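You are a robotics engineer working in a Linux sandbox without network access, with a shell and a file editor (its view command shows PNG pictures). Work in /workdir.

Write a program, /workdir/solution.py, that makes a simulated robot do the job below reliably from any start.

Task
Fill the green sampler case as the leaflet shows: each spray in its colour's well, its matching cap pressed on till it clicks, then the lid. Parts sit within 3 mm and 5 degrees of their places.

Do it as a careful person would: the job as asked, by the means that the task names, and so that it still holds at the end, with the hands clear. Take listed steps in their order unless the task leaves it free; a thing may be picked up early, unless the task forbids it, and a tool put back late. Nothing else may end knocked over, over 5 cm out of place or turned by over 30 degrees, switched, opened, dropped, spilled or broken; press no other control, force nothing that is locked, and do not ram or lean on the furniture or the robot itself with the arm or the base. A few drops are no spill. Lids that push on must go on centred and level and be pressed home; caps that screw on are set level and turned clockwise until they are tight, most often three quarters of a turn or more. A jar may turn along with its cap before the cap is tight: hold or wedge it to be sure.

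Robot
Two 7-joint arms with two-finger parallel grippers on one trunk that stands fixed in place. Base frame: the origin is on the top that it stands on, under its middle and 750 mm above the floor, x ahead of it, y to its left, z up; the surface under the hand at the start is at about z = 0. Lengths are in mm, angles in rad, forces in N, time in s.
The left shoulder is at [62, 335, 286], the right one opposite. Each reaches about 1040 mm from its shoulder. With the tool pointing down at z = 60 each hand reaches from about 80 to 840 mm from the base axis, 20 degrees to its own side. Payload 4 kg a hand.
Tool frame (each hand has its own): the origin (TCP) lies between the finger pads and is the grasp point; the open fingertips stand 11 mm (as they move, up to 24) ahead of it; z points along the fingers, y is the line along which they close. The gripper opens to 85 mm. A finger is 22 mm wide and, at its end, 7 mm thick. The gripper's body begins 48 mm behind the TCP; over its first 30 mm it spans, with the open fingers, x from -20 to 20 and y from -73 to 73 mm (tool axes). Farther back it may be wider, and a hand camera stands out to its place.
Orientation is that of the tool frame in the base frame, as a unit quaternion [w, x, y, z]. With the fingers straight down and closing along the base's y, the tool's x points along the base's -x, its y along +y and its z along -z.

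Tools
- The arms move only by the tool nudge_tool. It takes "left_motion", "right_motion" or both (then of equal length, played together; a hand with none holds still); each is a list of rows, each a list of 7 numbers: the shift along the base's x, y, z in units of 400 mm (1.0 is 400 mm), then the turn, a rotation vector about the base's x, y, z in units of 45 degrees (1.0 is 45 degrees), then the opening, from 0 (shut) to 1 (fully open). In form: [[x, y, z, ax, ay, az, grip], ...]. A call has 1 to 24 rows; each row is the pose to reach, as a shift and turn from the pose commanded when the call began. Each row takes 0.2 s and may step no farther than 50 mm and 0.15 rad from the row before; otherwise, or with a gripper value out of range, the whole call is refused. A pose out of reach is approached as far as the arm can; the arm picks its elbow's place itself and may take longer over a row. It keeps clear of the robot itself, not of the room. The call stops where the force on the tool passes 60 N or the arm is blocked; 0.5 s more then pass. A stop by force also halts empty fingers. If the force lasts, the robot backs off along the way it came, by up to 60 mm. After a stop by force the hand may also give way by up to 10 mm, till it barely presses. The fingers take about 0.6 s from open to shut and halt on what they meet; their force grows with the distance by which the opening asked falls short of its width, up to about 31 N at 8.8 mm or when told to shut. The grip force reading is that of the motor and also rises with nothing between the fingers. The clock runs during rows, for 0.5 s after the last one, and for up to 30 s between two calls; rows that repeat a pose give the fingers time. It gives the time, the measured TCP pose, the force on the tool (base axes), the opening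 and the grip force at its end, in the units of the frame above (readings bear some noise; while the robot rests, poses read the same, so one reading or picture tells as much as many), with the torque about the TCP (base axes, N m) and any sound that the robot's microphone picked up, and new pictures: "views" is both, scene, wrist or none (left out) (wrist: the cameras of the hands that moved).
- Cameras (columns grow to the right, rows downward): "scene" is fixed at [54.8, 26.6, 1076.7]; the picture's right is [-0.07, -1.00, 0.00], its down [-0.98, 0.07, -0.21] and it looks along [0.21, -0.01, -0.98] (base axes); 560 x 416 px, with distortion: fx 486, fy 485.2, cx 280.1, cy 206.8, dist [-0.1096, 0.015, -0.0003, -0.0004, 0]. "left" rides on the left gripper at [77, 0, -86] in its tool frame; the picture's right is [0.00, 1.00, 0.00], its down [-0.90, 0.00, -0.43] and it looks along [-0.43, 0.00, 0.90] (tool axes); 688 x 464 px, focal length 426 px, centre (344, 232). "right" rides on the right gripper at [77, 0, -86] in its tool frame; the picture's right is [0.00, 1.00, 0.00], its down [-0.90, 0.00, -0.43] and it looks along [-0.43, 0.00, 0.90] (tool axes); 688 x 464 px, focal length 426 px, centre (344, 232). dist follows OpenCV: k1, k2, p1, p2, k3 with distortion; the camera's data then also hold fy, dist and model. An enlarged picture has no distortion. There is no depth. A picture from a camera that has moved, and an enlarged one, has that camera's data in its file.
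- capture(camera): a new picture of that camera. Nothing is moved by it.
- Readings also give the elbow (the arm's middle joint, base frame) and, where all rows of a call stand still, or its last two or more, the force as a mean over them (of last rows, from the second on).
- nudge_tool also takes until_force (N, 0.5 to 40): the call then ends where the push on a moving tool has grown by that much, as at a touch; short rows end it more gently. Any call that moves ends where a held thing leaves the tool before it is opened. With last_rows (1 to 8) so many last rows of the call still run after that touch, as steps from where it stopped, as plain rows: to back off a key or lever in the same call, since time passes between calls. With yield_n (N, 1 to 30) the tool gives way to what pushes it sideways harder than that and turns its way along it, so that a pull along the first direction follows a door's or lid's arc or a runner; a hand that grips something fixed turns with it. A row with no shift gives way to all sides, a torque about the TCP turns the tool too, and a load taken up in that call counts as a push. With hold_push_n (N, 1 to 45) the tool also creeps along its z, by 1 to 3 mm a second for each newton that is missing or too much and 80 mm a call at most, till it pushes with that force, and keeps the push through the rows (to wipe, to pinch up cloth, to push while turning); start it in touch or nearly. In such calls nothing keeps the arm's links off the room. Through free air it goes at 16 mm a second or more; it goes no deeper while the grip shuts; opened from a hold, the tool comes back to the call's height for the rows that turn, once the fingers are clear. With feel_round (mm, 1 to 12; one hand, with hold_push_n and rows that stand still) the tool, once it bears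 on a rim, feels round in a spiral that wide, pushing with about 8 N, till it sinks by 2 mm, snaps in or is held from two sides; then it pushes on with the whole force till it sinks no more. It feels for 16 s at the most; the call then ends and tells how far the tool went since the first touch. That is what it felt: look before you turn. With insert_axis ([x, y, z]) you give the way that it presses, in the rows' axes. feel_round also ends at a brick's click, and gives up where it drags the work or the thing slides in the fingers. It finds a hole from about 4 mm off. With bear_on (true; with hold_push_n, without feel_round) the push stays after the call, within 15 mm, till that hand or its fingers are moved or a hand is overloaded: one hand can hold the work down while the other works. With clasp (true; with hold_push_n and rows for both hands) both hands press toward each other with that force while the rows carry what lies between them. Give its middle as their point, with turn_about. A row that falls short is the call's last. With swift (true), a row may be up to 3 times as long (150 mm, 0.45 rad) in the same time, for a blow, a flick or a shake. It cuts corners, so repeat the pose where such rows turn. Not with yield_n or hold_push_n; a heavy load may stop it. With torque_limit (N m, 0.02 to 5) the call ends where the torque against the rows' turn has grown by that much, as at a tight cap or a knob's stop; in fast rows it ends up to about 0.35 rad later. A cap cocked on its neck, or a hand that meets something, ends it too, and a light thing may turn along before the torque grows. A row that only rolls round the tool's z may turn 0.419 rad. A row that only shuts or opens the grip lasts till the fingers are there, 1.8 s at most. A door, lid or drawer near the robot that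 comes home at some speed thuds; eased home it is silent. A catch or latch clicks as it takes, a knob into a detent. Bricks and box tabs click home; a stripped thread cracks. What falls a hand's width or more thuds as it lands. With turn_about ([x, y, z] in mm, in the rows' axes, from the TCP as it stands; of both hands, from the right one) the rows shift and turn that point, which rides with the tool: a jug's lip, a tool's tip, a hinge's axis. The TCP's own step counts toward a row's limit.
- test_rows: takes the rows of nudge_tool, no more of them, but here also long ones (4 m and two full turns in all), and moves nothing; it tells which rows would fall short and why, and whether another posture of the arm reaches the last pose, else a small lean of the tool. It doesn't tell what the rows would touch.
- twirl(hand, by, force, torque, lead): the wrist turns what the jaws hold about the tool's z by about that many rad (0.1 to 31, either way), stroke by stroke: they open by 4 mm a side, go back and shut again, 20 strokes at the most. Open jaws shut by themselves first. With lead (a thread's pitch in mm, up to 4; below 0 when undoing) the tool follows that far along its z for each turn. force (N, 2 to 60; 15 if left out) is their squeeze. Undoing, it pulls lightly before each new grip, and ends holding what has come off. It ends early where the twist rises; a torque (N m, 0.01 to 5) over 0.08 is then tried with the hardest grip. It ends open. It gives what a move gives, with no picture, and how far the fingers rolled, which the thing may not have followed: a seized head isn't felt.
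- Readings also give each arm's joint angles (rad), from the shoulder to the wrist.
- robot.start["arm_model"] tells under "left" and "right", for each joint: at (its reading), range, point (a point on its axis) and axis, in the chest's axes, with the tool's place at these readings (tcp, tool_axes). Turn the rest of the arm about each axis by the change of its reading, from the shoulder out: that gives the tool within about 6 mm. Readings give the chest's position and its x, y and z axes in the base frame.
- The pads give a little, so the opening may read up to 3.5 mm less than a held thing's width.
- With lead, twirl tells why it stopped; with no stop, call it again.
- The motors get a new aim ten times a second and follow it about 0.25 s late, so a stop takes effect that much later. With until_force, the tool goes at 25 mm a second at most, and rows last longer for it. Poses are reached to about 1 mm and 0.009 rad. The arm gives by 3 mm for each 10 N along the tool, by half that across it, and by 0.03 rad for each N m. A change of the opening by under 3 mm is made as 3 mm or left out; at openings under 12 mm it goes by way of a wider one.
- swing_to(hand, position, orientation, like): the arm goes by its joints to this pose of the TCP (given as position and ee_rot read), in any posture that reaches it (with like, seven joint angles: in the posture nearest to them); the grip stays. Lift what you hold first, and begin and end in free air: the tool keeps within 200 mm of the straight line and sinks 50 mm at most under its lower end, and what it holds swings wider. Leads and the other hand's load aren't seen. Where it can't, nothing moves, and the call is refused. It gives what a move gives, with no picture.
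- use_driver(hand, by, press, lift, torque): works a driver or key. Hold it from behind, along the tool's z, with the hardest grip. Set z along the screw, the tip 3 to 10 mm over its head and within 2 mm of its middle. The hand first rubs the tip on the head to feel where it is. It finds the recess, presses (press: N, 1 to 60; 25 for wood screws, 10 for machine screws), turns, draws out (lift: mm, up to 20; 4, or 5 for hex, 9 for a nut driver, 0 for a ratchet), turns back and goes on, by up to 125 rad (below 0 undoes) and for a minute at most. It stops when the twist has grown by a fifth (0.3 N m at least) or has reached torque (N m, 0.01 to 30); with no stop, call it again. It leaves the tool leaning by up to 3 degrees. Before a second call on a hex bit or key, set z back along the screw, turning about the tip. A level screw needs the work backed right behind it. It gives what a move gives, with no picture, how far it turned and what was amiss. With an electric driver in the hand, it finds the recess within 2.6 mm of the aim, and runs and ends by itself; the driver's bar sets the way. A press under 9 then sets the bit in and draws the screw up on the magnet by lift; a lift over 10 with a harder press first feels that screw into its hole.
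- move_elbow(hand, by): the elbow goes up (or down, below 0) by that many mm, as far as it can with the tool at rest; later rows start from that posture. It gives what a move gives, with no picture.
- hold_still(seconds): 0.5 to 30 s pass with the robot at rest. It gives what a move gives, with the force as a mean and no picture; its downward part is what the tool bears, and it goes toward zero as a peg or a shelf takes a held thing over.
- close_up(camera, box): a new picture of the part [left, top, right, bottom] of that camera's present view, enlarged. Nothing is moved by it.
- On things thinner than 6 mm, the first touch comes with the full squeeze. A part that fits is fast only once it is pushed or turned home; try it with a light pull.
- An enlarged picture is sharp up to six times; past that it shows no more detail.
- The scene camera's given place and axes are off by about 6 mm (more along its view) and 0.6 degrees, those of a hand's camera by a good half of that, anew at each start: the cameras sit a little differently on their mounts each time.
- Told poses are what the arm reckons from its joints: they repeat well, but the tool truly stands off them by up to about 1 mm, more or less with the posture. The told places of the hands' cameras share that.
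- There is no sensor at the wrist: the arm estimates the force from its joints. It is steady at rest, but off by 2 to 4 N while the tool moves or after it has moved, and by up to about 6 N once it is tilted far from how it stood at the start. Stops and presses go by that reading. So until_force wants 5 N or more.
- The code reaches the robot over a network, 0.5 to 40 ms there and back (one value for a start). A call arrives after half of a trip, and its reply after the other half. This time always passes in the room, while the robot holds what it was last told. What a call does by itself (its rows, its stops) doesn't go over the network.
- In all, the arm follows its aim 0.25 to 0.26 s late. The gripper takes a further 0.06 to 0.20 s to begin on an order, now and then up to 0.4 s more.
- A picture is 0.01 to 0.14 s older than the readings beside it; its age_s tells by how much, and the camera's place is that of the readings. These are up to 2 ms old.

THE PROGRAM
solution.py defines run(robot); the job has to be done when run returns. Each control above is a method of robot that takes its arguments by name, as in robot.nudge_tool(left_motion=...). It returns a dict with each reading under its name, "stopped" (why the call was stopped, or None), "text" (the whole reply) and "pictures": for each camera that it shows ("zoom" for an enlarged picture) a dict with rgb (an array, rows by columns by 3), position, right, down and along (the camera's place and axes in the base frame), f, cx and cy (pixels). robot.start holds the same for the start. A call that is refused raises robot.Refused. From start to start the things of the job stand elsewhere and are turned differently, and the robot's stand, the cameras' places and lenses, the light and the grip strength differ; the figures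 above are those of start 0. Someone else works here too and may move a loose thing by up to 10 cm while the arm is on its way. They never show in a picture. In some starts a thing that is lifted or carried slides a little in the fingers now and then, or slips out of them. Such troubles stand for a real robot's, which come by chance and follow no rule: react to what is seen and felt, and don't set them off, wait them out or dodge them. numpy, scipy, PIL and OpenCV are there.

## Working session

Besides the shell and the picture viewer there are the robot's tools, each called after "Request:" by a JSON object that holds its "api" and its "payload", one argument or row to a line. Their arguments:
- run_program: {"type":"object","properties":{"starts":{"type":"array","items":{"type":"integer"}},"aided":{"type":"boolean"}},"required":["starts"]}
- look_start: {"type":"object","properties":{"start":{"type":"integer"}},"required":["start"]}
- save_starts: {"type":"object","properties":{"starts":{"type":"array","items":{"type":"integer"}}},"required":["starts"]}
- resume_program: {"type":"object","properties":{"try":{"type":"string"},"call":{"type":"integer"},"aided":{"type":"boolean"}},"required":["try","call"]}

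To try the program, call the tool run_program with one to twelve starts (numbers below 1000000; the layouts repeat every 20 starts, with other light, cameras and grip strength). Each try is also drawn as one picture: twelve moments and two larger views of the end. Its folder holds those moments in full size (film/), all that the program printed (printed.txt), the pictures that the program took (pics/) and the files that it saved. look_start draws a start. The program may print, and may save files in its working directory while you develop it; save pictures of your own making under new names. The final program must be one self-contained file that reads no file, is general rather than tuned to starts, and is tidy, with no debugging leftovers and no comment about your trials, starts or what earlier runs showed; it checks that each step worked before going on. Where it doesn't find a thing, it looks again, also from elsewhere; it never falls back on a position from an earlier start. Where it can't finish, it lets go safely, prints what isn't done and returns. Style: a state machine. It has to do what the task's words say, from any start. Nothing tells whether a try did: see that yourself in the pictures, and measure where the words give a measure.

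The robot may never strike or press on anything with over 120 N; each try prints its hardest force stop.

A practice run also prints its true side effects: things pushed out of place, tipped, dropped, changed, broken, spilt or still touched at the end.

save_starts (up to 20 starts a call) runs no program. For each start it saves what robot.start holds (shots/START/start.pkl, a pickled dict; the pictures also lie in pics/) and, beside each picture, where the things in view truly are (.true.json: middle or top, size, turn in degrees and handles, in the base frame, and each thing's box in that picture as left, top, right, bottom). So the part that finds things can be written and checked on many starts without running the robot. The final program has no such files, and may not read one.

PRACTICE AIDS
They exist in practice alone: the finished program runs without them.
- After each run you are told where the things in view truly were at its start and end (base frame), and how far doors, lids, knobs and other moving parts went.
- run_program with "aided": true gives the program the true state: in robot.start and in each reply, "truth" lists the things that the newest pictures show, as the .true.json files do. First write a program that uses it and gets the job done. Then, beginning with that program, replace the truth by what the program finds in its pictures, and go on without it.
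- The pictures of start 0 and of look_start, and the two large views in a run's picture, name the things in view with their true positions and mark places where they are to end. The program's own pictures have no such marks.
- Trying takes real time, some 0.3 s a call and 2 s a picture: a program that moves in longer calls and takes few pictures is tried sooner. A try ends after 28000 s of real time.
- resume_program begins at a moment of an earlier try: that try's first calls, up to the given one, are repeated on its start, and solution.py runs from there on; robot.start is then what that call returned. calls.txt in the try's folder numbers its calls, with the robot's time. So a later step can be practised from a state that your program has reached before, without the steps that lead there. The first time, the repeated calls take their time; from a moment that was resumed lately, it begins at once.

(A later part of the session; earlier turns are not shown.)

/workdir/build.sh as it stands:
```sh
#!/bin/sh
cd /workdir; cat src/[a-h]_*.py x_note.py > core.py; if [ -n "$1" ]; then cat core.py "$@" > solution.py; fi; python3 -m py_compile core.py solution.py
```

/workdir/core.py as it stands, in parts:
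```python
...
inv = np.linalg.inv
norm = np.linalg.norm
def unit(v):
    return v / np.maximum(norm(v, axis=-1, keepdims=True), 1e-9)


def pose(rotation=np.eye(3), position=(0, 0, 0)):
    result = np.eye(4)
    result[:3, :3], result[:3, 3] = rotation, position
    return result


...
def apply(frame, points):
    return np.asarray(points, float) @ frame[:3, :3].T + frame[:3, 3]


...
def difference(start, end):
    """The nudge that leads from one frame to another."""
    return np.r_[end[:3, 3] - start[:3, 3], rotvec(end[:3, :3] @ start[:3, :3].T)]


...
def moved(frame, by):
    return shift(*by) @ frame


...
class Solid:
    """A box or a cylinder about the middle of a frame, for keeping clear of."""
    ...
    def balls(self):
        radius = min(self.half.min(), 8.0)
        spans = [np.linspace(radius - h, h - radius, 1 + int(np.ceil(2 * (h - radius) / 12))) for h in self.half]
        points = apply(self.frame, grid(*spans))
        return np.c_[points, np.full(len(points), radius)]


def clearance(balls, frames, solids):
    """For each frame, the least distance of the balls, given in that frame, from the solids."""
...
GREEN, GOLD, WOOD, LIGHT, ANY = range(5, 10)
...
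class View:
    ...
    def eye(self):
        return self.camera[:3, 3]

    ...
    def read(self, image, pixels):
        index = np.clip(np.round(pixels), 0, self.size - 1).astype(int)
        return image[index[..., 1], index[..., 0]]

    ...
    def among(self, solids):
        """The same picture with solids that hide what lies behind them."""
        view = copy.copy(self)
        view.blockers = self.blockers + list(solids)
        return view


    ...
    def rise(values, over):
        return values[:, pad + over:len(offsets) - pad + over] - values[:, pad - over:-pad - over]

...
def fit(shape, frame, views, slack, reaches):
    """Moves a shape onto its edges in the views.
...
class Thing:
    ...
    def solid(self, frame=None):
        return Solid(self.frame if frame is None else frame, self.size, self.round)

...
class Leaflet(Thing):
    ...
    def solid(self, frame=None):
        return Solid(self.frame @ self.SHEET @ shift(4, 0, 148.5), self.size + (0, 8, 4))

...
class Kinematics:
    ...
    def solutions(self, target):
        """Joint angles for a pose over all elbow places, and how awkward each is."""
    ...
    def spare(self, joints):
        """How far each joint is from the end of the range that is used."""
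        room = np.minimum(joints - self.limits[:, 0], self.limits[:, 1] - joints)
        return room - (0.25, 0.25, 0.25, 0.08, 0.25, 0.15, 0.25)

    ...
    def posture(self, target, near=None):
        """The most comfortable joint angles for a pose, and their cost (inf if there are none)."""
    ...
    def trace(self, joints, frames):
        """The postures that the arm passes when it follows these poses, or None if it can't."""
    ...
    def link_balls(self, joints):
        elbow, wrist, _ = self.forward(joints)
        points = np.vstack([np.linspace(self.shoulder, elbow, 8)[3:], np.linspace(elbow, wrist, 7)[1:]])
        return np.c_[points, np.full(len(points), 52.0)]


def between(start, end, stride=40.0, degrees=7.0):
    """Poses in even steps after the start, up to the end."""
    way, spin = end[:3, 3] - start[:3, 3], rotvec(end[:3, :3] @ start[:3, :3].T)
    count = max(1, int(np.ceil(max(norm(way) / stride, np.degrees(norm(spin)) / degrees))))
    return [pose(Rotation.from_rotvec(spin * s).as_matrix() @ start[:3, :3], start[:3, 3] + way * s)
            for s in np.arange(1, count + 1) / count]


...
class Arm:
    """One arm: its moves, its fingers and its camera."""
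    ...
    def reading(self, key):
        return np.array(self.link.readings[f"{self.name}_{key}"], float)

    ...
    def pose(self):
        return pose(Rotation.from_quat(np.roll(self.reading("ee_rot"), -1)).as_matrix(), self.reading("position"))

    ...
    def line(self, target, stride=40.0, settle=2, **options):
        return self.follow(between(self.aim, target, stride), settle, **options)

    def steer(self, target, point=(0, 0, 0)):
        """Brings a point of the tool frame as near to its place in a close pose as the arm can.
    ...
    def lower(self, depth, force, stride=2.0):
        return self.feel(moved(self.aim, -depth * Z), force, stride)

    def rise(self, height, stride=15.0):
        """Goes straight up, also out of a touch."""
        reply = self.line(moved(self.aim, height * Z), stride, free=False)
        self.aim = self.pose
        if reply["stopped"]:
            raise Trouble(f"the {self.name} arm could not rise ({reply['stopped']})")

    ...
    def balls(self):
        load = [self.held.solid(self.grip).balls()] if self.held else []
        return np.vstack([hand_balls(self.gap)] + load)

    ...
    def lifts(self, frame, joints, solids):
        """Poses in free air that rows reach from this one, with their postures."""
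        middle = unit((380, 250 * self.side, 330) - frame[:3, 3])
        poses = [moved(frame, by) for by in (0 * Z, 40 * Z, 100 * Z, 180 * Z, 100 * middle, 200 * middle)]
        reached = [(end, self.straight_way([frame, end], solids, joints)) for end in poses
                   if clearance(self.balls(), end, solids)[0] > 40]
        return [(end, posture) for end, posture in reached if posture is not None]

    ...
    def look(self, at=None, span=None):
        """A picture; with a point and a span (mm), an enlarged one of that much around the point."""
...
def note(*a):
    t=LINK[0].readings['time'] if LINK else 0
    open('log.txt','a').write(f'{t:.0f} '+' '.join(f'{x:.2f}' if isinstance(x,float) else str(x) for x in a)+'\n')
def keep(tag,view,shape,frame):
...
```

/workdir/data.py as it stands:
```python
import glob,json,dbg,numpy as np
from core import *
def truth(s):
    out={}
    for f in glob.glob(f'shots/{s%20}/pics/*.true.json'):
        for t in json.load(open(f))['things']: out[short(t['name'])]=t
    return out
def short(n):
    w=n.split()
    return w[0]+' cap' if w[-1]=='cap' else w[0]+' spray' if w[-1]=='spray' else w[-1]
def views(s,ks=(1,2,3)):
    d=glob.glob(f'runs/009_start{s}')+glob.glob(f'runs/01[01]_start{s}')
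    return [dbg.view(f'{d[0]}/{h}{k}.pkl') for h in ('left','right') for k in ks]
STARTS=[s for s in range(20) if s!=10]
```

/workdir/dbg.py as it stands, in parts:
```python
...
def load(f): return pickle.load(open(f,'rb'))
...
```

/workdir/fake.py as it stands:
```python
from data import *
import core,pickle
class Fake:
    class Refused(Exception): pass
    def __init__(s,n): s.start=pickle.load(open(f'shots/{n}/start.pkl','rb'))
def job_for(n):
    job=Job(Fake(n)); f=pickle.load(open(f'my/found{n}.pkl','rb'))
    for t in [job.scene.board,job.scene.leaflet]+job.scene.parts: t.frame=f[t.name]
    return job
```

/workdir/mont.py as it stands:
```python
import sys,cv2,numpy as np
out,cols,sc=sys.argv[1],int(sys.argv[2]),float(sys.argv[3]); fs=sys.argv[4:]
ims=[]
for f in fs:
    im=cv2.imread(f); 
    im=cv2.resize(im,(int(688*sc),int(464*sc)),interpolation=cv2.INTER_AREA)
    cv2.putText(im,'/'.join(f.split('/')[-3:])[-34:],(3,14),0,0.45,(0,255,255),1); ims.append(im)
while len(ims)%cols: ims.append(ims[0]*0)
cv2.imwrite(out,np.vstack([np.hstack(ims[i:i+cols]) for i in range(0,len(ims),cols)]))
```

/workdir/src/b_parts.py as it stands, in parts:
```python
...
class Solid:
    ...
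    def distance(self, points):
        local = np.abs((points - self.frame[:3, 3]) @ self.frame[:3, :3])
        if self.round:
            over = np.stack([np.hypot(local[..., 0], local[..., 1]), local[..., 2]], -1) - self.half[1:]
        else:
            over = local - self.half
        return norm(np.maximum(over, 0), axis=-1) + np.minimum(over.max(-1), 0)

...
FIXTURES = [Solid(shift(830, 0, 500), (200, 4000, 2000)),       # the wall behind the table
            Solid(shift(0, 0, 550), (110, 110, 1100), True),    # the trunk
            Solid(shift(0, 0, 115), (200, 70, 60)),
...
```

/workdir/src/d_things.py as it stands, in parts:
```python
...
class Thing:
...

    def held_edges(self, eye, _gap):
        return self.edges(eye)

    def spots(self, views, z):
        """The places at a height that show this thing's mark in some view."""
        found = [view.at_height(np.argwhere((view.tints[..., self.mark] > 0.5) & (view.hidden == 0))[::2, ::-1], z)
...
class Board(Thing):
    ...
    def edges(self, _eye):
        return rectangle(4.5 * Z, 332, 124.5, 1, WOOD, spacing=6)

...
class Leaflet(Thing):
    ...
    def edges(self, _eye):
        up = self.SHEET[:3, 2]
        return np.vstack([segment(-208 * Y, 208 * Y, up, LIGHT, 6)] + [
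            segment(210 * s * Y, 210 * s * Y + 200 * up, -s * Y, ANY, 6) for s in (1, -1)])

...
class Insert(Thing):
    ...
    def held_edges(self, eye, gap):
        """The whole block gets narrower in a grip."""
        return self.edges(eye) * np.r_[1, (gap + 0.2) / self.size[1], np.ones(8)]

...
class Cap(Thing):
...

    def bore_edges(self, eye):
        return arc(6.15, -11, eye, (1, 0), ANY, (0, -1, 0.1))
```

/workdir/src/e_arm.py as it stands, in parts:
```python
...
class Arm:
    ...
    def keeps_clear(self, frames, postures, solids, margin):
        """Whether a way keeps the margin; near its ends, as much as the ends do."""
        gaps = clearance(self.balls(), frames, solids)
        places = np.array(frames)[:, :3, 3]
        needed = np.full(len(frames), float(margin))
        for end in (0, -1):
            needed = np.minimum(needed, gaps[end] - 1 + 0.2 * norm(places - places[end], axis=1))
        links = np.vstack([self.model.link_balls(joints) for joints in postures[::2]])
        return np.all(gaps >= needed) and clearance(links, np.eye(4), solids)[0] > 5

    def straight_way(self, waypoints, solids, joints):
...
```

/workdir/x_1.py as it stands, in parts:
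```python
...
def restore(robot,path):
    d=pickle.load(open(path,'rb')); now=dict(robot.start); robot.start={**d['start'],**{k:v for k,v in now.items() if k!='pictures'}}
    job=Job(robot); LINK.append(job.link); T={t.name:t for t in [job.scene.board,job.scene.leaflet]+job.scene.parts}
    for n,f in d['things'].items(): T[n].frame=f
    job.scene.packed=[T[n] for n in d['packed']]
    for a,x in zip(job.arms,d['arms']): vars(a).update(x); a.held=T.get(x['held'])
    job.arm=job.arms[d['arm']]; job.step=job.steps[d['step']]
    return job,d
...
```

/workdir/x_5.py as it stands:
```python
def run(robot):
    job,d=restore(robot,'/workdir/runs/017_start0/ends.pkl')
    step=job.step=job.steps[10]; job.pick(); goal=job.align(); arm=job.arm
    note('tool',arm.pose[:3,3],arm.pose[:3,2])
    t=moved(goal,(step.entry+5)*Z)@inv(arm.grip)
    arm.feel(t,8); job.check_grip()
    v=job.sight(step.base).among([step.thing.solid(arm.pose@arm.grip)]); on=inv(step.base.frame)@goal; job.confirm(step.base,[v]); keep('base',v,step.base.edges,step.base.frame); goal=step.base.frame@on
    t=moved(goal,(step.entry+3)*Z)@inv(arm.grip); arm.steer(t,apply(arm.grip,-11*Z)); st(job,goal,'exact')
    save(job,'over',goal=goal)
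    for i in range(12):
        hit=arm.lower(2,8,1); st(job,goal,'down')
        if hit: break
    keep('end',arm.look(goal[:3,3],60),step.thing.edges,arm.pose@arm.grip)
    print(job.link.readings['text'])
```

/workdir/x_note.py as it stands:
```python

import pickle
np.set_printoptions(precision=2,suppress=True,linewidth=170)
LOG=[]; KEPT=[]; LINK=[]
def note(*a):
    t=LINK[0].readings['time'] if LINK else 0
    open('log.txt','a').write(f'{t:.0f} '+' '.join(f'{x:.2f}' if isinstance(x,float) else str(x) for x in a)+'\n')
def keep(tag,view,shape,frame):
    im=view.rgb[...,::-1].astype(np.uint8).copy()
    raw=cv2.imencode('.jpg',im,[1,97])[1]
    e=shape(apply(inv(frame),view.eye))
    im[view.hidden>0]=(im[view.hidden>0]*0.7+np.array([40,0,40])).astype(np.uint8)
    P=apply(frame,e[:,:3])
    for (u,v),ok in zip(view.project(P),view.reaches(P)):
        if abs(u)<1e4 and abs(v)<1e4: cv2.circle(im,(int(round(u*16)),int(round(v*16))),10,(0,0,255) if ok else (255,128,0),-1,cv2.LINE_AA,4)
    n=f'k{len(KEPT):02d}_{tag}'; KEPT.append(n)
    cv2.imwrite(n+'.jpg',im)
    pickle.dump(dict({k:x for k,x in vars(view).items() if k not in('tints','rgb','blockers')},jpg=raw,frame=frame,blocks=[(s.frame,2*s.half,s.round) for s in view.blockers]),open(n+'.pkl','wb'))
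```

View /workdir/my/m.png

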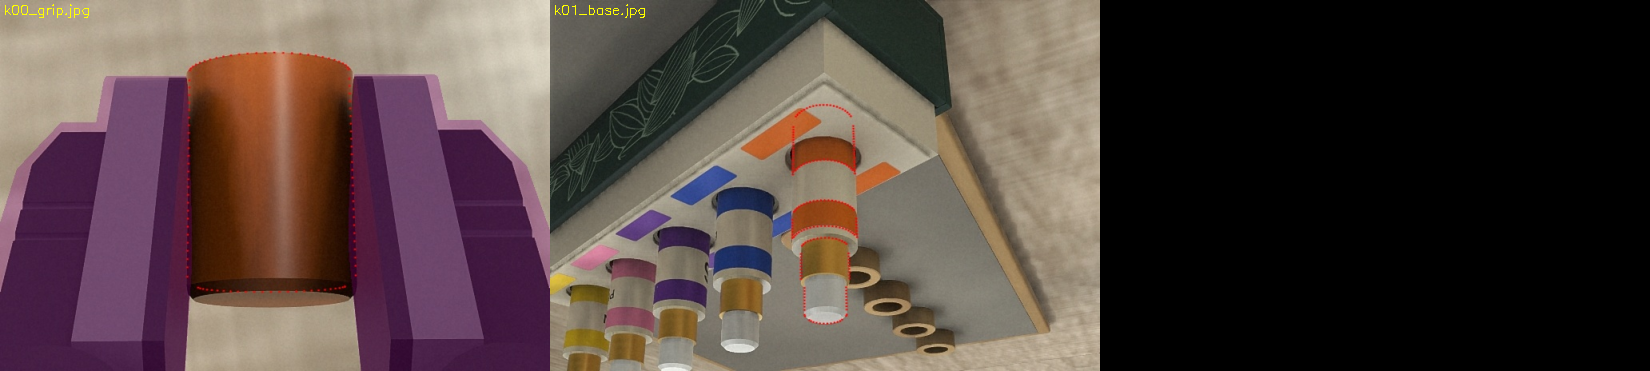

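```bash
cd /workdir; cat >> x_1.py <<'E'
_travel=Arm.travel
def travel(self,target,solids):
    try: return _travel(self,target,solids)
    except Trouble as e:
        pickle.dump(dict(name=self.name,aim=self.aim,readings={k:v for k,v in self.link.readings.items() if k!='pictures'},target=target,solids=[(s.frame,2*s.half,s.round) for s in solids],held=self.held and self.held.name,grip=self.grip),open(f'travel{int(self.link.readings["time"])}.pkl','wb')); raise
Arm.travel=travel
E
python3 - <<'E'
def sub(f,a,b,n=1):
    s=open(f).read(); assert s.count(a)>=1,(f,a); open(f,'w').write(s.replace(a,b) if n==0 else s.replace(a,b,n))
f='/workdir/src/d_things.py'
sub(f,'''    def bore_edges(self, eye):''','''    def held_edges(self, eye, _gap):
        """Between the pads it lies in shade, and its ends may glare."""
        return np.c_[self.edges(eye)[:, :9], np.full(len(self.edges(eye)), ANY)]

    def bore_edges(self, eye):''')
E
./build.sh x_1.py x_5.py
```

```text
(no output)
```

Request:
{"api": "resume_program", "payload": {
  "try": "017_start0",
  "call": 182
}}

```text
start 0: the program crashed; ended at 366 s after 16 calls; force stops 0; side effects: ds cap4 is still touched; picture: runs/019_start0/film.png
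truly, at the start (base frame, mm): sampler case middle [284.0, 73.0, 25.0], turned -162.0 degrees; foam insert middle [469.0, 359.0, 32.0], turned -129.0 degrees; sampler lid middle [417.0, -188.0, 44.0], turned -90.0 degrees; yellow sample spray middle [275.0, 202.0, 44.0], turned -90.0 degrees; pink sample spray middle [274.0, 346.0, 44.0], turned -90.0 degrees; purple sample spray middle [275.0, 154.0, 44.0], turned -90.0 degrees; blue sample spray middle [274.0, 298.0, 44.0], turned -90.0 degrees; orange sample spray middle [275.0, 250.0, 44.0], turned -90.0 degrees; yellow spray cap middle [361.0, -80.0, 18.0], turned -169.0 degrees; pink spray cap middle [226.0, -283.0, 18.0], turned 167.0 degrees; purple spray cap middle [175.0, -137.0, 8.0], turned -166.0 degrees; blue spray cap middle [364.0, -289.0, 18.0], turned -174.0 degrees; orange spray cap middle [177.0, -55.0, 9.0], turned 172.0 degrees; sampler leaflet middle [622.0, 0.0, 133.0], turned -87.0 degrees; sampler kit board middle [333.0, 46.0, 11.0], turned -90.0 degrees
truly, at the end (base frame, mm): sampler case middle [280.0, 71.0, 25.0], turned -162.0 degrees; foam insert middle [280.0, 71.0, 35.0], turned -162.0 degrees; sampler lid middle [417.0, -188.0, 44.0], turned -90.0 degrees; yellow sample spray middle [340.0, 91.0, 67.0], turned -150.0 degrees; pink sample spray middle [309.0, 81.0, 67.0], turned 76.0 degrees; purple sample spray middle [279.0, 70.0, 67.0], turned -158.0 degrees; blue sample spray middle [249.0, 60.0, 67.0], turned 105.0 degrees; orange sample spray middle [218.0, 50.0, 67.0], turned 160.0 degrees; yellow spray cap middle [359.0, -80.0, 17.0], turned -170.0 degrees; pink spray cap middle [224.0, -282.0, 17.0], turned 168.0 degrees; purple spray cap middle [175.0, -137.0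, 8.0], turned -166.0 degrees; blue spray cap middle [362.0, -289.0, 17.0], turned -174.0 degrees; orange spray cap middle [219.0, 51.0, 130.0], turned -115.0 degrees; sampler kit board middle [333.0, 46.0, 11.0], turned -90.0 degrees; sampler leaflet middle [622.0, 0.0, 133.0], turned -87.0 degrees
Traceback (most recent call last):
  File "solution.py", line 1517, in run
    step=job.step=job.steps[10]; job.pick(); goal=job.align(); arm=job.arm
                                                  ~~~~~~~~~^^
  File "solution.py", line 1431, in align
    self.go(arm, arm.hover(goal @ inv(arm.grip), self.world(arm)))
    ~~~~~~~^^^^^^^^^^^^^^^^^^^^^^^^^^^^^^^^^^^^^^^^^^^^^^^^^^^^^^^
  File "solution.py", line 1324, in go
    arm.travel(target, self.world(arm))
    ~~~~~~~~~~^^^^^^^^^^^^^^^^^^^^^^^^^
  File "solution.py", line 1511, in travel
    try: return _travel(self,target,solids)
                ~~~~~~~^^^^^^^^^^^^^^^^^^^^
  File "solution.py", line 1089, in travel
    raise Trouble(f"the {self.name} arm finds no free way")
<run_path>.Trouble: the left arm finds no free way
```

```bash
cd /workdir; cat runs/019_start0/log.txt; cat > t_trav.py <<'E'
from fake import *
import sys
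d=pickle.load(open(sys.argv[1],'rb')); job=job_for(0); job.link.readings.update(d['readings']); a=job.arms[d['name']=='right']; a.aim=d['aim']
a.held={t.name:t for t in job.scene.parts}.get(d['held']); a.grip=d['grip']; S=[Solid(*s) for s in d['solids']]; T=d['target']; m=a.model
print('joints',a.joints,'spare',m.spare(a.joints),'aim',a.aim[:3,3],a.aim[:3,2],'target',T[:3,3],T[:3,2])
o,c=m.solutions(a.aim); i=np.argmin(norm(o-a.joints,axis=1)); print('nearest',o[i],c[i],i%56,'best',m.posture(T,a.joints))
print('trace',m.trace(a.joints,between(a.aim,T)) is not None,'clear',clearance(a.balls(),[a.aim,T],S),'links',[(i,round(x)) for i,s in enumerate(S) if (x:=clearance(m.link_balls(a.joints),np.eye(4),[s])[0])<50],len(S))
print('exits',[e[0][:3,3] for e in a.lifts(a.aim,a.joints,S)],'entries',[e[0][:3,3] for e in a.lifts(T,m.posture(T,a.joints)[0],S)])
E
python3 t_trav.py runs/019_start0/travel*.pkl
```

```text
332 plan orange cap ['0.6l42', '0.7l35', '0.8l52', 'infl62', '2.3l60', '1.1r42', '1.2r35', 'infr52', 'infr62', 'infr60']
347 see orange cap 1.53 [-0.27 -0.41 -0.13 -0.   -0.    0.06]
353 see orange cap 1.46 [-0.1   0.49 -0.44  0.    0.02  0.16]
357 closed 16.80 30.8 [ 0.9 -0.5  0.6]
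359 grip 1.00 52 [ 1.28  0.22 -0.95 -0.08 -0.38  0.16] 16.80
366 see orange spray 1.48 [ 0.24  0.57  0.81  0.38 -0.05  0.04]
joints [1.44 0.69 0.   1.71 0.39 1.38 0.39] spare [1.36 1.26 2.8  0.74 2.42 0.51 2.41] aim [211.79  37.15 144.84] [ 0.3   0.59 -0.75] target [212.    37.45 145.48] [ 0.3   0.6  -0.74]
nearest [1.45 0.7  0.   1.69 0.38 1.4  0.39] 0.2617993877991494 20 best (array([ 1.22,  0.74, -0.36,  1.69,  0.54,  1.5 ,  0.21]), np.float64(0.07186361584639757))
trace True clear [17.23 18.  ] links [(1, -3)] 31
exits [] entries [array([212.  ,  37.45, 185.48]), array([212.  ,  37.45, 245.48]), array([263.25, 102.29, 201.77]), array([314.5 , 167.13, 258.06])]
```

```bash
cd /workdir; python3 - <<'E'
def sub(f,a,b,n=1):
    s=open(f).read(); assert s.count(a)>=1,(f,a); open(f,'w').write(s.replace(a,b) if n==0 else s.replace(a,b,n))
f='/workdir/src/e_arm.py'
sub(f,'''        links = np.vstack([self.model.link_balls(joints) for joints in postures[::2]])
        return np.all(gaps >= needed) and clearance(links, np.eye(4), solids)[0] > 5
''','''        links = np.array([self.model.link_balls(joints) for joints in postures[::2]])
        rooms = np.array([(solid.distance(links[..., :3]) - links[..., 3]).min(1) for solid in solids])
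        return np.all(gaps >= needed) and np.all(rooms > np.minimum(rooms[:, :1] - 8, 5))
''')
sub('/workdir/src/b_parts.py','(110, 110, 1100), True),    # the trunk','(90, 90, 1100), True),      # the trunk')
E
./build.sh x_1.py x_5.py
```

```text
(no output)
```

Request:
{"api": "resume_program", "payload": {
  "try": "017_start0",
  "call": 182
}}

```text
start 0: the program crashed; ended at 357 s after 11 calls; force stops 0; side effects: none; picture: runs/020_start0/film.png
truly, at the start (base frame, mm): sampler case middle [284.0, 73.0, 25.0], turned -162.0 degrees; foam insert middle [469.0, 359.0, 32.0], turned -129.0 degrees; sampler lid middle [417.0, -188.0, 44.0], turned -90.0 degrees; yellow sample spray middle [275.0, 202.0, 44.0], turned -90.0 degrees; pink sample spray middle [274.0, 346.0, 44.0], turned -90.0 degrees; purple sample spray middle [275.0, 154.0, 44.0], turned -90.0 degrees; blue sample spray middle [274.0, 298.0, 44.0], turned -90.0 degrees; orange sample spray middle [275.0, 250.0, 44.0], turned -90.0 degrees; yellow spray cap middle [361.0, -80.0, 18.0], turned -169.0 degrees; pink spray cap middle [226.0, -283.0, 18.0], turned 167.0 degrees; purple spray cap middle [175.0, -137.0, 8.0], turned -166.0 degrees; blue spray cap middle [364.0, -289.0, 18.0], turned -174.0 degrees; orange spray cap middle [177.0, -55.0, 9.0], turned 172.0 degrees; sampler leaflet middle [622.0, 0.0, 133.0], turned -87.0 degrees; sampler kit board middle [333.0, 46.0, 11.0], turned -90.0 degrees
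truly, at the end (base frame, mm): sampler case middle [280.0, 71.0, 25.0], turned -162.0 degrees; foam insert middle [280.0, 71.0, 35.0], turned -162.0 degrees; sampler lid middle [417.0, -188.0, 44.0], turned -90.0 degrees; yellow sample spray middle [340.0, 91.0, 67.0], turned -150.0 degrees; pink sample spray middle [309.0, 81.0, 67.0], turned 76.0 degrees; purple sample spray middle [279.0, 70.0, 67.0], turned -158.0 degrees; blue sample spray middle [249.0, 60.0, 67.0], turned 105.0 degrees; orange sample spray middle [218.0, 50.0, 67.0], turned 160.0 degrees; pink spray cap middle [224.0, -282.0, 17.0], turned 168.0 degrees; purple spray cap middle [175.0, -137.0, 8.0], turned -166.0 degrees; blue spray cap middle [362.0, -289.0, 17.0], turned -174.0 degrees; orange spray cap middle [159.0, -57.0, 12.0], turned -7.0 degrees; sampler kit board middle [333.0, 46.0, 11.0], turned -90.0 degrees; sampler leaflet middle [622.0, 0.0, 133.0], turned -87.0 degrees
Traceback (most recent call last):
  File "solution.py", line 1518, in run
    step=job.step=job.steps[10]; job.pick(); goal=job.align(); arm=job.arm
                                 ~~~~~~~~^^
  File "solution.py", line 1416, in pick
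    arm.rise(arm.hover(arm.aim, self.world(arm))[2, 3] - arm.aim[2, 3])
    ~~~~~~~~^^^^^^^^^^^^^^^^^^^^^^^^^^^^^^^^^^^^^^^^^^^^^^^^^^^^^^^^^^^
  File "solution.py", line 1026, in rise
    raise Trouble(f"the {self.name} arm could not rise ({reply['stopped']})")
<run_path>.Trouble: the left arm could not rise (stopped in row 8 (left hand): the held thing left the tool; the commanded pose is now the measured one)
```

```bash
cd /workdir/runs/020_start0; cat log.txt printed.txt | cut -c1-600; tail -n +183 calls.txt | tr '\n' ';'; python3 ../../mont.py ../../my/m.png 3 0.8 k*.jpg
```

```text
332 plan orange cap ['0.6l42', '0.7l35', '0.8l52', 'infl62', '2.3l60', '1.1r42', '1.2r35', 'infr52', 'infr62', 'infr60']
346 see orange cap 1.54 [-0.23 -0.38 -0.1   0.    0.02  0.12]
352 see orange cap 1.45 [-0.12  0.48 -0.44  0.    0.02  0.09]
355 closed 16.80 31.1 [ 0.9 -0.9  3. ]
Traceback (most recent call last):
  File "solution.py", line 1518, in run
    step=job.step=job.steps[10]; job.pick(); goal=job.align(); arm=job.arm
                                 ~~~~~~~~^^
  File "solution.py", line 1416, in pick
    arm.rise(arm.hover(arm.aim, self.world(arm))[2, 3] - arm.aim[2, 3])
    ~~~~~~~~^^^^^^^^^^^^^^^^^^^^^^^^^^^^^^^^^^^^^^^^^^^^^^^^^^^^^^^^^^^
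  File "solution.py", line 1026, in rise
    raise Trouble(f"the {self.name} arm could not rise ({reply['stopped']})")
<run_path>.Trouble: the left arm could not rise (stopped in row 8 (left hand): the held thing left the tool; the commanded pose is now the measured one)
183 335.0 s nudge_tool;184 345.0 s swing_to;185 346.3 s nudge_tool;186 346.4 s close_up;187 347.6 s nudge_tool;188 352.5 s nudge_tool;189 352.5 s close_up;190 353.6 s nudge_tool;191 354.5 s nudge_tool;192 355.4 s nudge_tool;193 357.2 s nudge_tool;[ WARN:0@0.013] global loadsave.cpp:275 findDecoder imread_('k*.jpg'): can't open/read file: check file path/integrity
Traceback (most recent call last):
  File "/workdir/runs/020_start0/../../mont.py", line 6, in <module>
    im=cv2.resize(im,(int(688*sc),int(464*sc)),interpolation=cv2.INTER_AREA)
cv2.error: OpenCV(4.12.0) /io/opencv/modules/imgproc/src/resize.cpp:4208: error: (-215:Assertion failed) !ssize.empty() in function 'resize'
```

View /workdir/my/m.png

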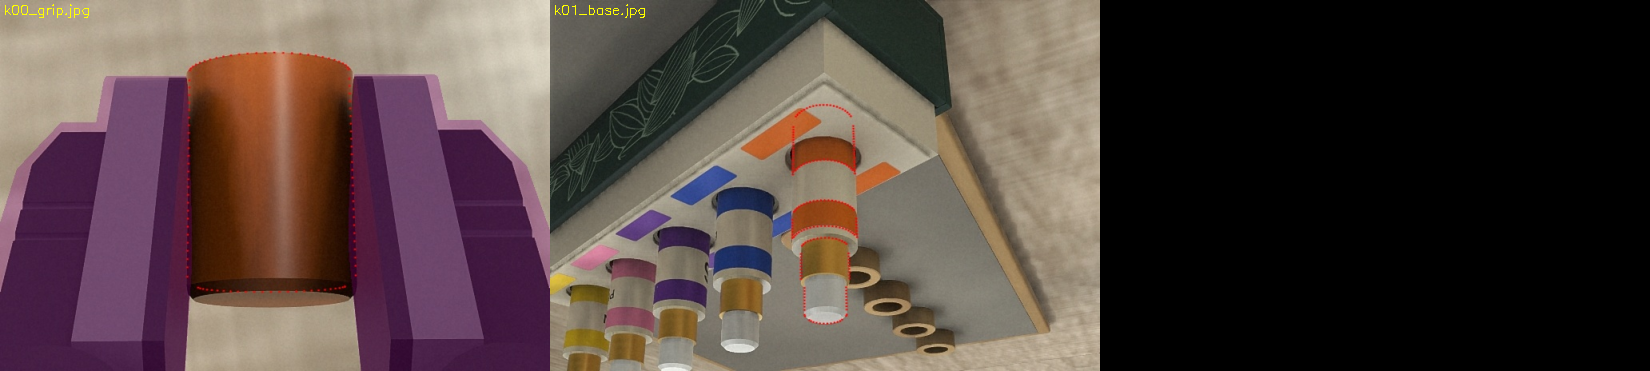

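Request:
{"api": "resume_program", "payload": {
  "try": "017_start0",
  "call": 182
}}

```text
start 0: the program ran to its end; ended at 381 s after 33 calls; force stops 0; side effects: ds cap4 is still touched; picture: runs/021_start0/film.png
truly, at the start (base frame, mm): sampler case middle [284.0, 73.0, 25.0], turned -162.0 degrees; foam insert middle [469.0, 359.0, 32.0], turned -129.0 degrees; sampler lid middle [417.0, -188.0, 44.0], turned -90.0 degrees; yellow sample spray middle [275.0, 202.0, 44.0], turned -90.0 degrees; pink sample spray middle [274.0, 346.0, 44.0], turned -90.0 degrees; purple sample spray middle [275.0, 154.0, 44.0], turned -90.0 degrees; blue sample spray middle [274.0, 298.0, 44.0], turned -90.0 degrees; orange sample spray middle [275.0, 250.0, 44.0], turned -90.0 degrees; yellow spray cap middle [361.0, -80.0, 18.0], turned -169.0 degrees; pink spray cap middle [226.0, -283.0, 18.0], turned 167.0 degrees; purple spray cap middle [175.0, -137.0, 8.0], turned -166.0 degrees; blue spray cap middle [364.0, -289.0, 18.0], turned -174.0 degrees; orange spray cap middle [177.0, -55.0, 9.0], turned 172.0 degrees; sampler leaflet middle [622.0, 0.0, 133.0], turned -87.0 degrees; sampler kit board middle [333.0, 46.0, 11.0], turned -90.0 degrees
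truly, at the end (base frame, mm): sampler case middle [280.0, 72.0, 25.0], turned -162.0 degrees; foam insert middle [280.0, 72.0, 33.0], turned -162.0 degrees; sampler lid middle [417.0, -188.0, 44.0], turned -90.0 degrees; yellow sample spray middle [341.0, 92.0, 61.0], turned -149.0 degrees; pink sample spray middle [310.0, 81.0, 61.0], turned 75.0 degrees; purple sample spray middle [280.0, 71.0, 61.0], turned -158.0 degrees; blue sample spray middle [249.0, 61.0, 61.0], turned 105.0 degrees; orange sample spray middle [220.0, 53.0, 60.0], turned 158.0 degrees; yellow spray cap middle [359.0, -80.0, 17.0], turned -170.0 degrees; pink spray cap middle [224.0, -282.0, 17.0], turned 168.0 degrees; purple spray cap middle [175.0, -137.0, 8.0], turned -166.0 degrees; blue spray cap middle [362.0, -289.0, 17.0], turned -174.0 degrees; orange spray cap middle [217.0, 47.0, 100.0], turned -124.0 degrees; sampler kit board middle [333.0, 46.0, 11.0], turned -90.0 degrees; sampler leaflet middle [622.0, 0.0, 133.0], turned -87.0 degrees
2.49 times; it has an f, cx and cy of its own
```

```bash
cd /workdir/runs/021_start0; cat log.txt printed.txt | cut -c1-600; tail -n +183 calls.txt | tr '\n' ';'; python3 ../../mont.py ../../my/m.png 3 0.8 k*.jpg
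```

```text
332 plan orange cap ['0.6l42', '0.7l35', '0.8l52', 'infl62', '2.3l60', '1.1r42', '1.2r35', 'infr52', 'infr62', 'infr60']
346 see orange cap 1.53 [-0.28 -0.41 -0.1   0.    0.01  0.04]
353 see orange cap 1.47 [-0.35  0.35 -0.39  0.    0.03  0.2 ]
354 closed 16.80 30.2 [ 0.8 -0.8  1.6]
356 grip 1.00 52 [ 0.77 -0.33 -0.8  -0.07 -0.34  0.15] 16.80
362 see orange spray 1.49 [ 0.21  0.83  0.76  0.33 -0.06  0.04]
364 grip 0.90 59 [-2.85  0.09  4.93 -0.11  2.39  0.23] 16.80
364 tool [211.8  37.7 146.1] [ 0.3   0.6  -0.74]
365 grip 0.85 59 [-0.16  0.01  0.26 -0.07 -0.07  0.16] 16.80
365 see orange spray 1.48 [ 0.02 -0.12  0.53  0.27 -0.23 -0.05]
368 exact off [-0.49 -0.45 20.81  0.34 -0.13 -0.02] F [-1.8  1.3  3.6] [-0.43  0.23 -0.09] None
368 SAVED over
369 down off [-0.39 -0.15 18.81  0.34 -0.13 -0.02] F [-1.4  0.9  2.8] [-0.3   0.17 -0.02] None
370 down off [-0.69 -0.45 16.51  0.34 -0.13 -0.02] F [-2.2  1.4  3.6] [-0.42  0.08 -0.06] None
371 down off [-0.54 -0.3  15.56  0.42 -0.26  0.01] F [-2.6  1.7  7.1] [-0.47  0.12 -0.13] None
372 down off [-0.33 -0.43 13.92  0.56 -0.29  0.03] F [-2.4  1.7  6.8] [-0.42  0.1  -0.07] None
374 down off [-0.33 -0.63 12.42  0.56 -0.29  0.03] F [-2.8  1.7  8.3] [-0.36  0.07 -0.08] None
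375 down off [-0.08 -0.41 11.16  0.62 -0.38  0.01] F [-2.9  1.2 10.5] [-0.31  0.1  -0.06] None
376 down off [-0.02 -0.44 10.09  0.73 -0.37  0.1 ] F [-2.5  1.3 12.5] [-0.27  0.12  0.01] None
377 down off [ 0.18 -0.49  9.37  0.84 -0.55  0.06] F [-1.4  2.1 15.1] [-0.28  0.16  0.1 ] None
378 down off [ 0.36 -0.27  8.72  0.94 -0.61 -0.06] F [-0.1  2.4 17.2] [-0.17  0.27  0.21] None
379 down off [ 0.03 -0.45  6.02  0.92 -0.67  0.09] F [-0.4  1.7 15.2] [-0.21  0.18  0.03] None
380 down off [-0.51 -0.79  2.93  0.7  -0.64 -0.11] F [-0.8  0.7 13.1] [-0.38  0.19  0.16] None
382 down off [-0.48 -0.81  0.86  0.62 -0.38  0.01] F [-1.2  0.8 12.8] [-0.37  0.15  0.23] None
2.49 times; it has an f, cx and cy of its own
183 335.1 s nudge_tool;184 345.1 s swing_to;185 346.4 s nudge_tool;186 346.4 s close_up;187 347.7 s nudge_tool;188 352.6 s nudge_tool;189 352.6 s close_up;190 353.8 s nudge_tool;191 356.2 s nudge_tool;192 356.2 s close_up;193 361.6 s nudge_tool;194 361.6 s close_up;195 363.5 s nudge_tool;196 363.5 s close_up;197 365.0 s nudge_tool;198 365.0 s close_up;199 365.1 s close_up;200 366.1 s nudge_tool;201 367.1 s nudge_tool;202 368.0 s nudge_tool;203 369.1 s nudge_tool;204 370.2 s nudge_tool;205 371.4 s nudge_tool;206 372.5 s nudge_tool;207 373.6 s nudge_tool;208 374.7 s nudge_tool;209 375.9 s nudge_tool;210 377.0 s nudge_tool;211 378.1 s nudge_tool;212 379.2 s nudge_tool;213 380.4 s nudge_tool;214 381.5 s nudge_tool;215 381.5 s close_up;
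```

View /workdir/my/m.png

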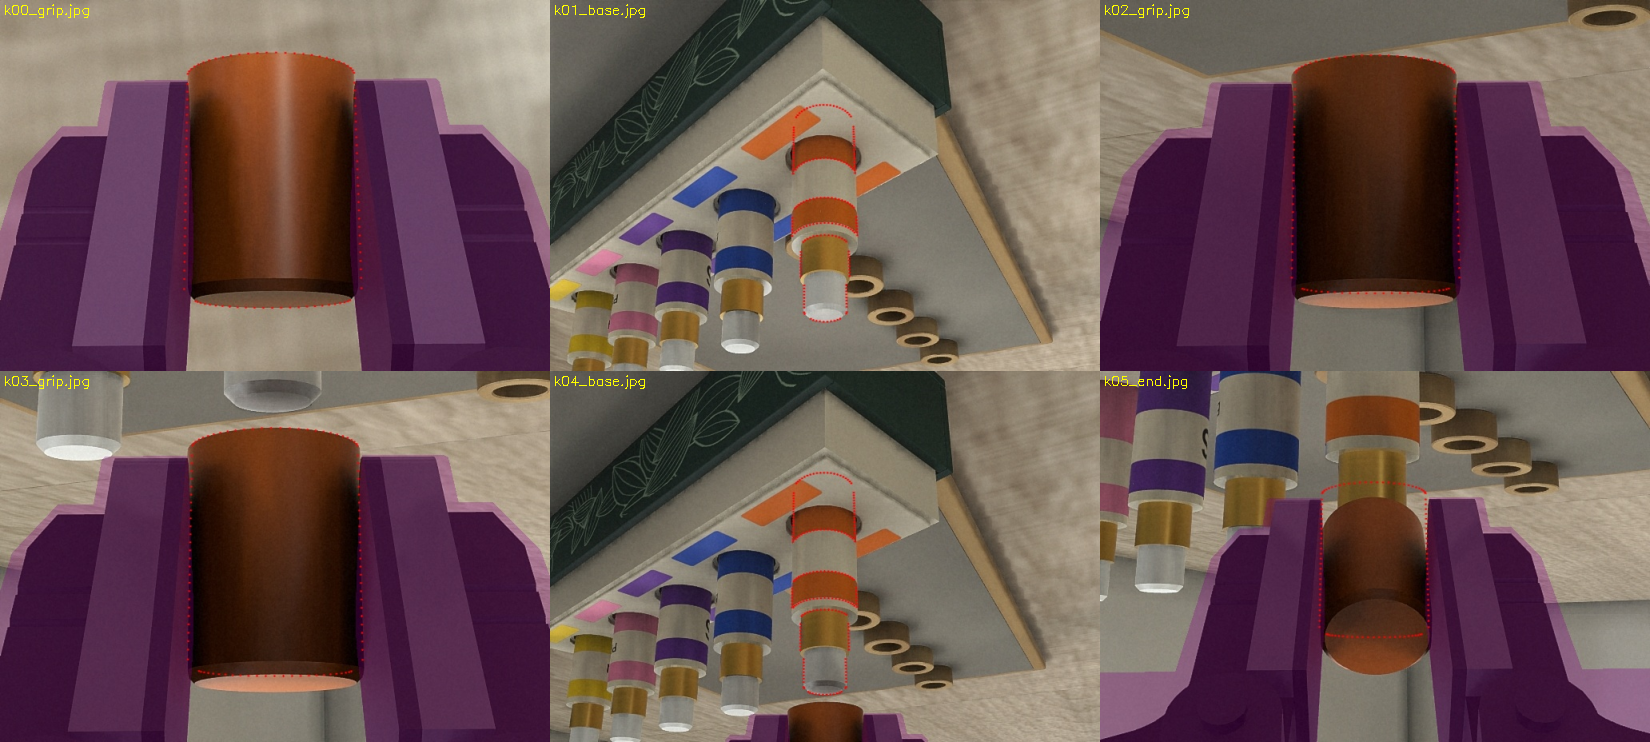

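```bash
cd /workdir; cat > x_6.py <<'E'
def run(robot):
    job,d=restore(robot,'/workdir/runs/021_start0/over.pkl'); goal=d['goal']; arm=job.arm; step=job.step
    arm.grip=pickle.load(open('/workdir/runs/021_start0/k00_grip.pkl','rb'))['frame']
    arm.rise(4)
    u=unit((arm.pose[:3,2])*(1,1,0)); w=np.cross(Z,u); note('u',u)
    for du,dw in [(0,0),(0.6,0),(-0.6,0),(1.2,0),(-1.2,0),(1.8,0),(-1.8,0),(0,0.6),(0,-0.6),(0,1.2),(0,-1.2)]:
        t=moved(goal,21*Z+du*u+dw*w)@inv(arm.grip); arm.line(t); arm.steer(t,apply(arm.grip,-11*Z))
        hit=arm.lower(16,5,1.5)
        off=apply(arm.pose@arm.grip,-11*Z)-apply(goal,-11*Z)
        v=arm.look(goal[:3,3],60); f,s,n=fit(step.base.edges,step.base.frame,[v.among([step.thing.solid(arm.pose@arm.grip)])],(.5,.5,3,1,1,1),(2,1,.6,.4))
        note(du,dw,'got',off@u,off@w,'h',off[2],hit,arm.reading('force'),'spray',difference(step.base.frame,f)*K,s)
        keep('end',v,step.thing.edges,arm.pose@arm.grip)
        arm.rise(22-off[2],5)
E
./build.sh x_1.py x_6.py
```

```text
(no output)
```

Request:
{"api": "resume_program", "payload": {
  "try": "021_start0",
  "call": 202
}}

```text
start 0: the program ran to its end; ended at 447 s after 60 calls; force stops 0; side effects: none; picture: runs/022_start0/film.png
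truly, at the start (base frame, mm): sampler case middle [284.0, 73.0, 25.0], turned -162.0 degrees; foam insert middle [469.0, 359.0, 32.0], turned -129.0 degrees; sampler lid middle [417.0, -188.0, 44.0], turned -90.0 degrees; yellow sample spray middle [275.0, 202.0, 44.0], turned -90.0 degrees; pink sample spray middle [274.0, 346.0, 44.0], turned -90.0 degrees; purple sample spray middle [275.0, 154.0, 44.0], turned -90.0 degrees; blue sample spray middle [274.0, 298.0, 44.0], turned -90.0 degrees; orange sample spray middle [275.0, 250.0, 44.0], turned -90.0 degrees; yellow spray cap middle [361.0, -80.0, 18.0], turned -169.0 degrees; pink spray cap middle [226.0, -283.0, 18.0], turned 167.0 degrees; purple spray cap middle [175.0, -137.0, 8.0], turned -166.0 degrees; blue spray cap middle [364.0, -289.0, 18.0], turned -174.0 degrees; orange spray cap middle [177.0, -55.0, 9.0], turned 172.0 degrees; sampler leaflet middle [622.0, 0.0, 133.0], turned -87.0 degrees; sampler kit board middle [333.0, 46.0, 11.0], turned -90.0 degrees
truly, at the end (base frame, mm): sampler case middle [280.0, 72.0, 25.0], turned -162.0 degrees; foam insert middle [280.0, 72.0, 35.0], turned -162.0 degrees; sampler lid middle [417.0, -188.0, 44.0], turned -90.0 degrees; yellow sample spray middle [340.0, 92.0, 67.0], turned -150.0 degrees; pink sample spray middle [310.0, 82.0, 67.0], turned 75.0 degrees; purple sample spray middle [279.0, 72.0, 67.0], turned -159.0 degrees; blue sample spray middle [249.0, 62.0, 67.0], turned 105.0 degrees; orange sample spray middle [218.0, 51.0, 67.0], turned 152.0 degrees; yellow spray cap middle [359.0, -80.0, 17.0], turned -170.0 degrees; pink spray cap middle [224.0, -282.0, 17.0], turned 168.0 degrees; purple spray cap middle [175.0, -137.0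, 8.0], turned -166.0 degrees; blue spray cap middle [362.0, -289.0, 17.0], turned -174.0 degrees; orange spray cap middle [226.0, -6.0, 18.0], turned 138.0 degrees; sampler kit board middle [333.0, 46.0, 11.0], turned -90.0 degrees; sampler leaflet middle [622.0, 0.0, 133.0], turned -87.0 degrees
```

```bash
cd /workdir/runs/022_start0; cat log.txt printed.txt | cut -c1-600; python3 ../../mont.py ../../my/m.png 4 0.6 k*.jpg
```

```text
369 u [ 0.46  0.89 -0.  ]
374 0 0 got -0.15 -0.01 h 6.21 False [-2.6  1.1  7.3] spray [ 0.37  0.6  -0.77 -1.35 -0.12 -0.01] 0.76
380 0.60 0 got 0.44 -0.52 h 7.55 True [-1.8  1.   4.4] spray [ 0.55  0.61  1.39 -0.69  0.63  0.  ] 0.83
389 -0.60 0 got -1.28 0.01 h 6.98 True [-0.4  0.9  4.5] spray [ 0.03  0.81  2.28 -0.31 -0.26 -0.  ] 0.83
397 1.20 0 got 0.66 -0.36 h 7.80 True [-1.8  0.   4.4] spray [ 0.4   0.75  2.08 -0.38  0.35  0.  ] 0.79
403 -1.20 0 got -1.30 -0.09 h 5.43 False [-0.8  0.8  4.2] spray [ 0.33  0.66  1.55 -0.42  0.13 -0.  ] 0.76
409 1.80 0 got 1.61 -0.07 h 7.54 True [-1.5  0.4  4.3] spray [0.11 0.41 2.47 0.25 0.33 0.  ] 0.72
417 -1.80 0 got -2.54 -0.28 h 5.24 False [-2.4  1.2  4.9] spray [0.12 0.53 2.6  0.35 0.54 0.01] 0.70
425 0 0.60 got 0.01 0.50 h 5.35 False [-1.5  1.7  4.6] spray [-0.16  0.54  2.29  0.02  0.13  0.  ] 0.70
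434 0 -0.60 got -0.58 -0.56 h 4.76 False [-1.9  1.1  5.3] spray [0.05 0.43 2.06 0.66 0.32 0.01] 0.62
440 0 1.20 got -0.19 0.82 h 5.73 False [-1.4  1.6  4.1] spray [-0.46  0.71  2.1   0.2  -0.12  0.  ] 0.70
445 0 -1.20 got -0.12 -0.85 h 5.44 False [-1.3  1.3  4.3] spray [0.21 0.6  1.66 0.73 0.99 0.01] 0.77
```

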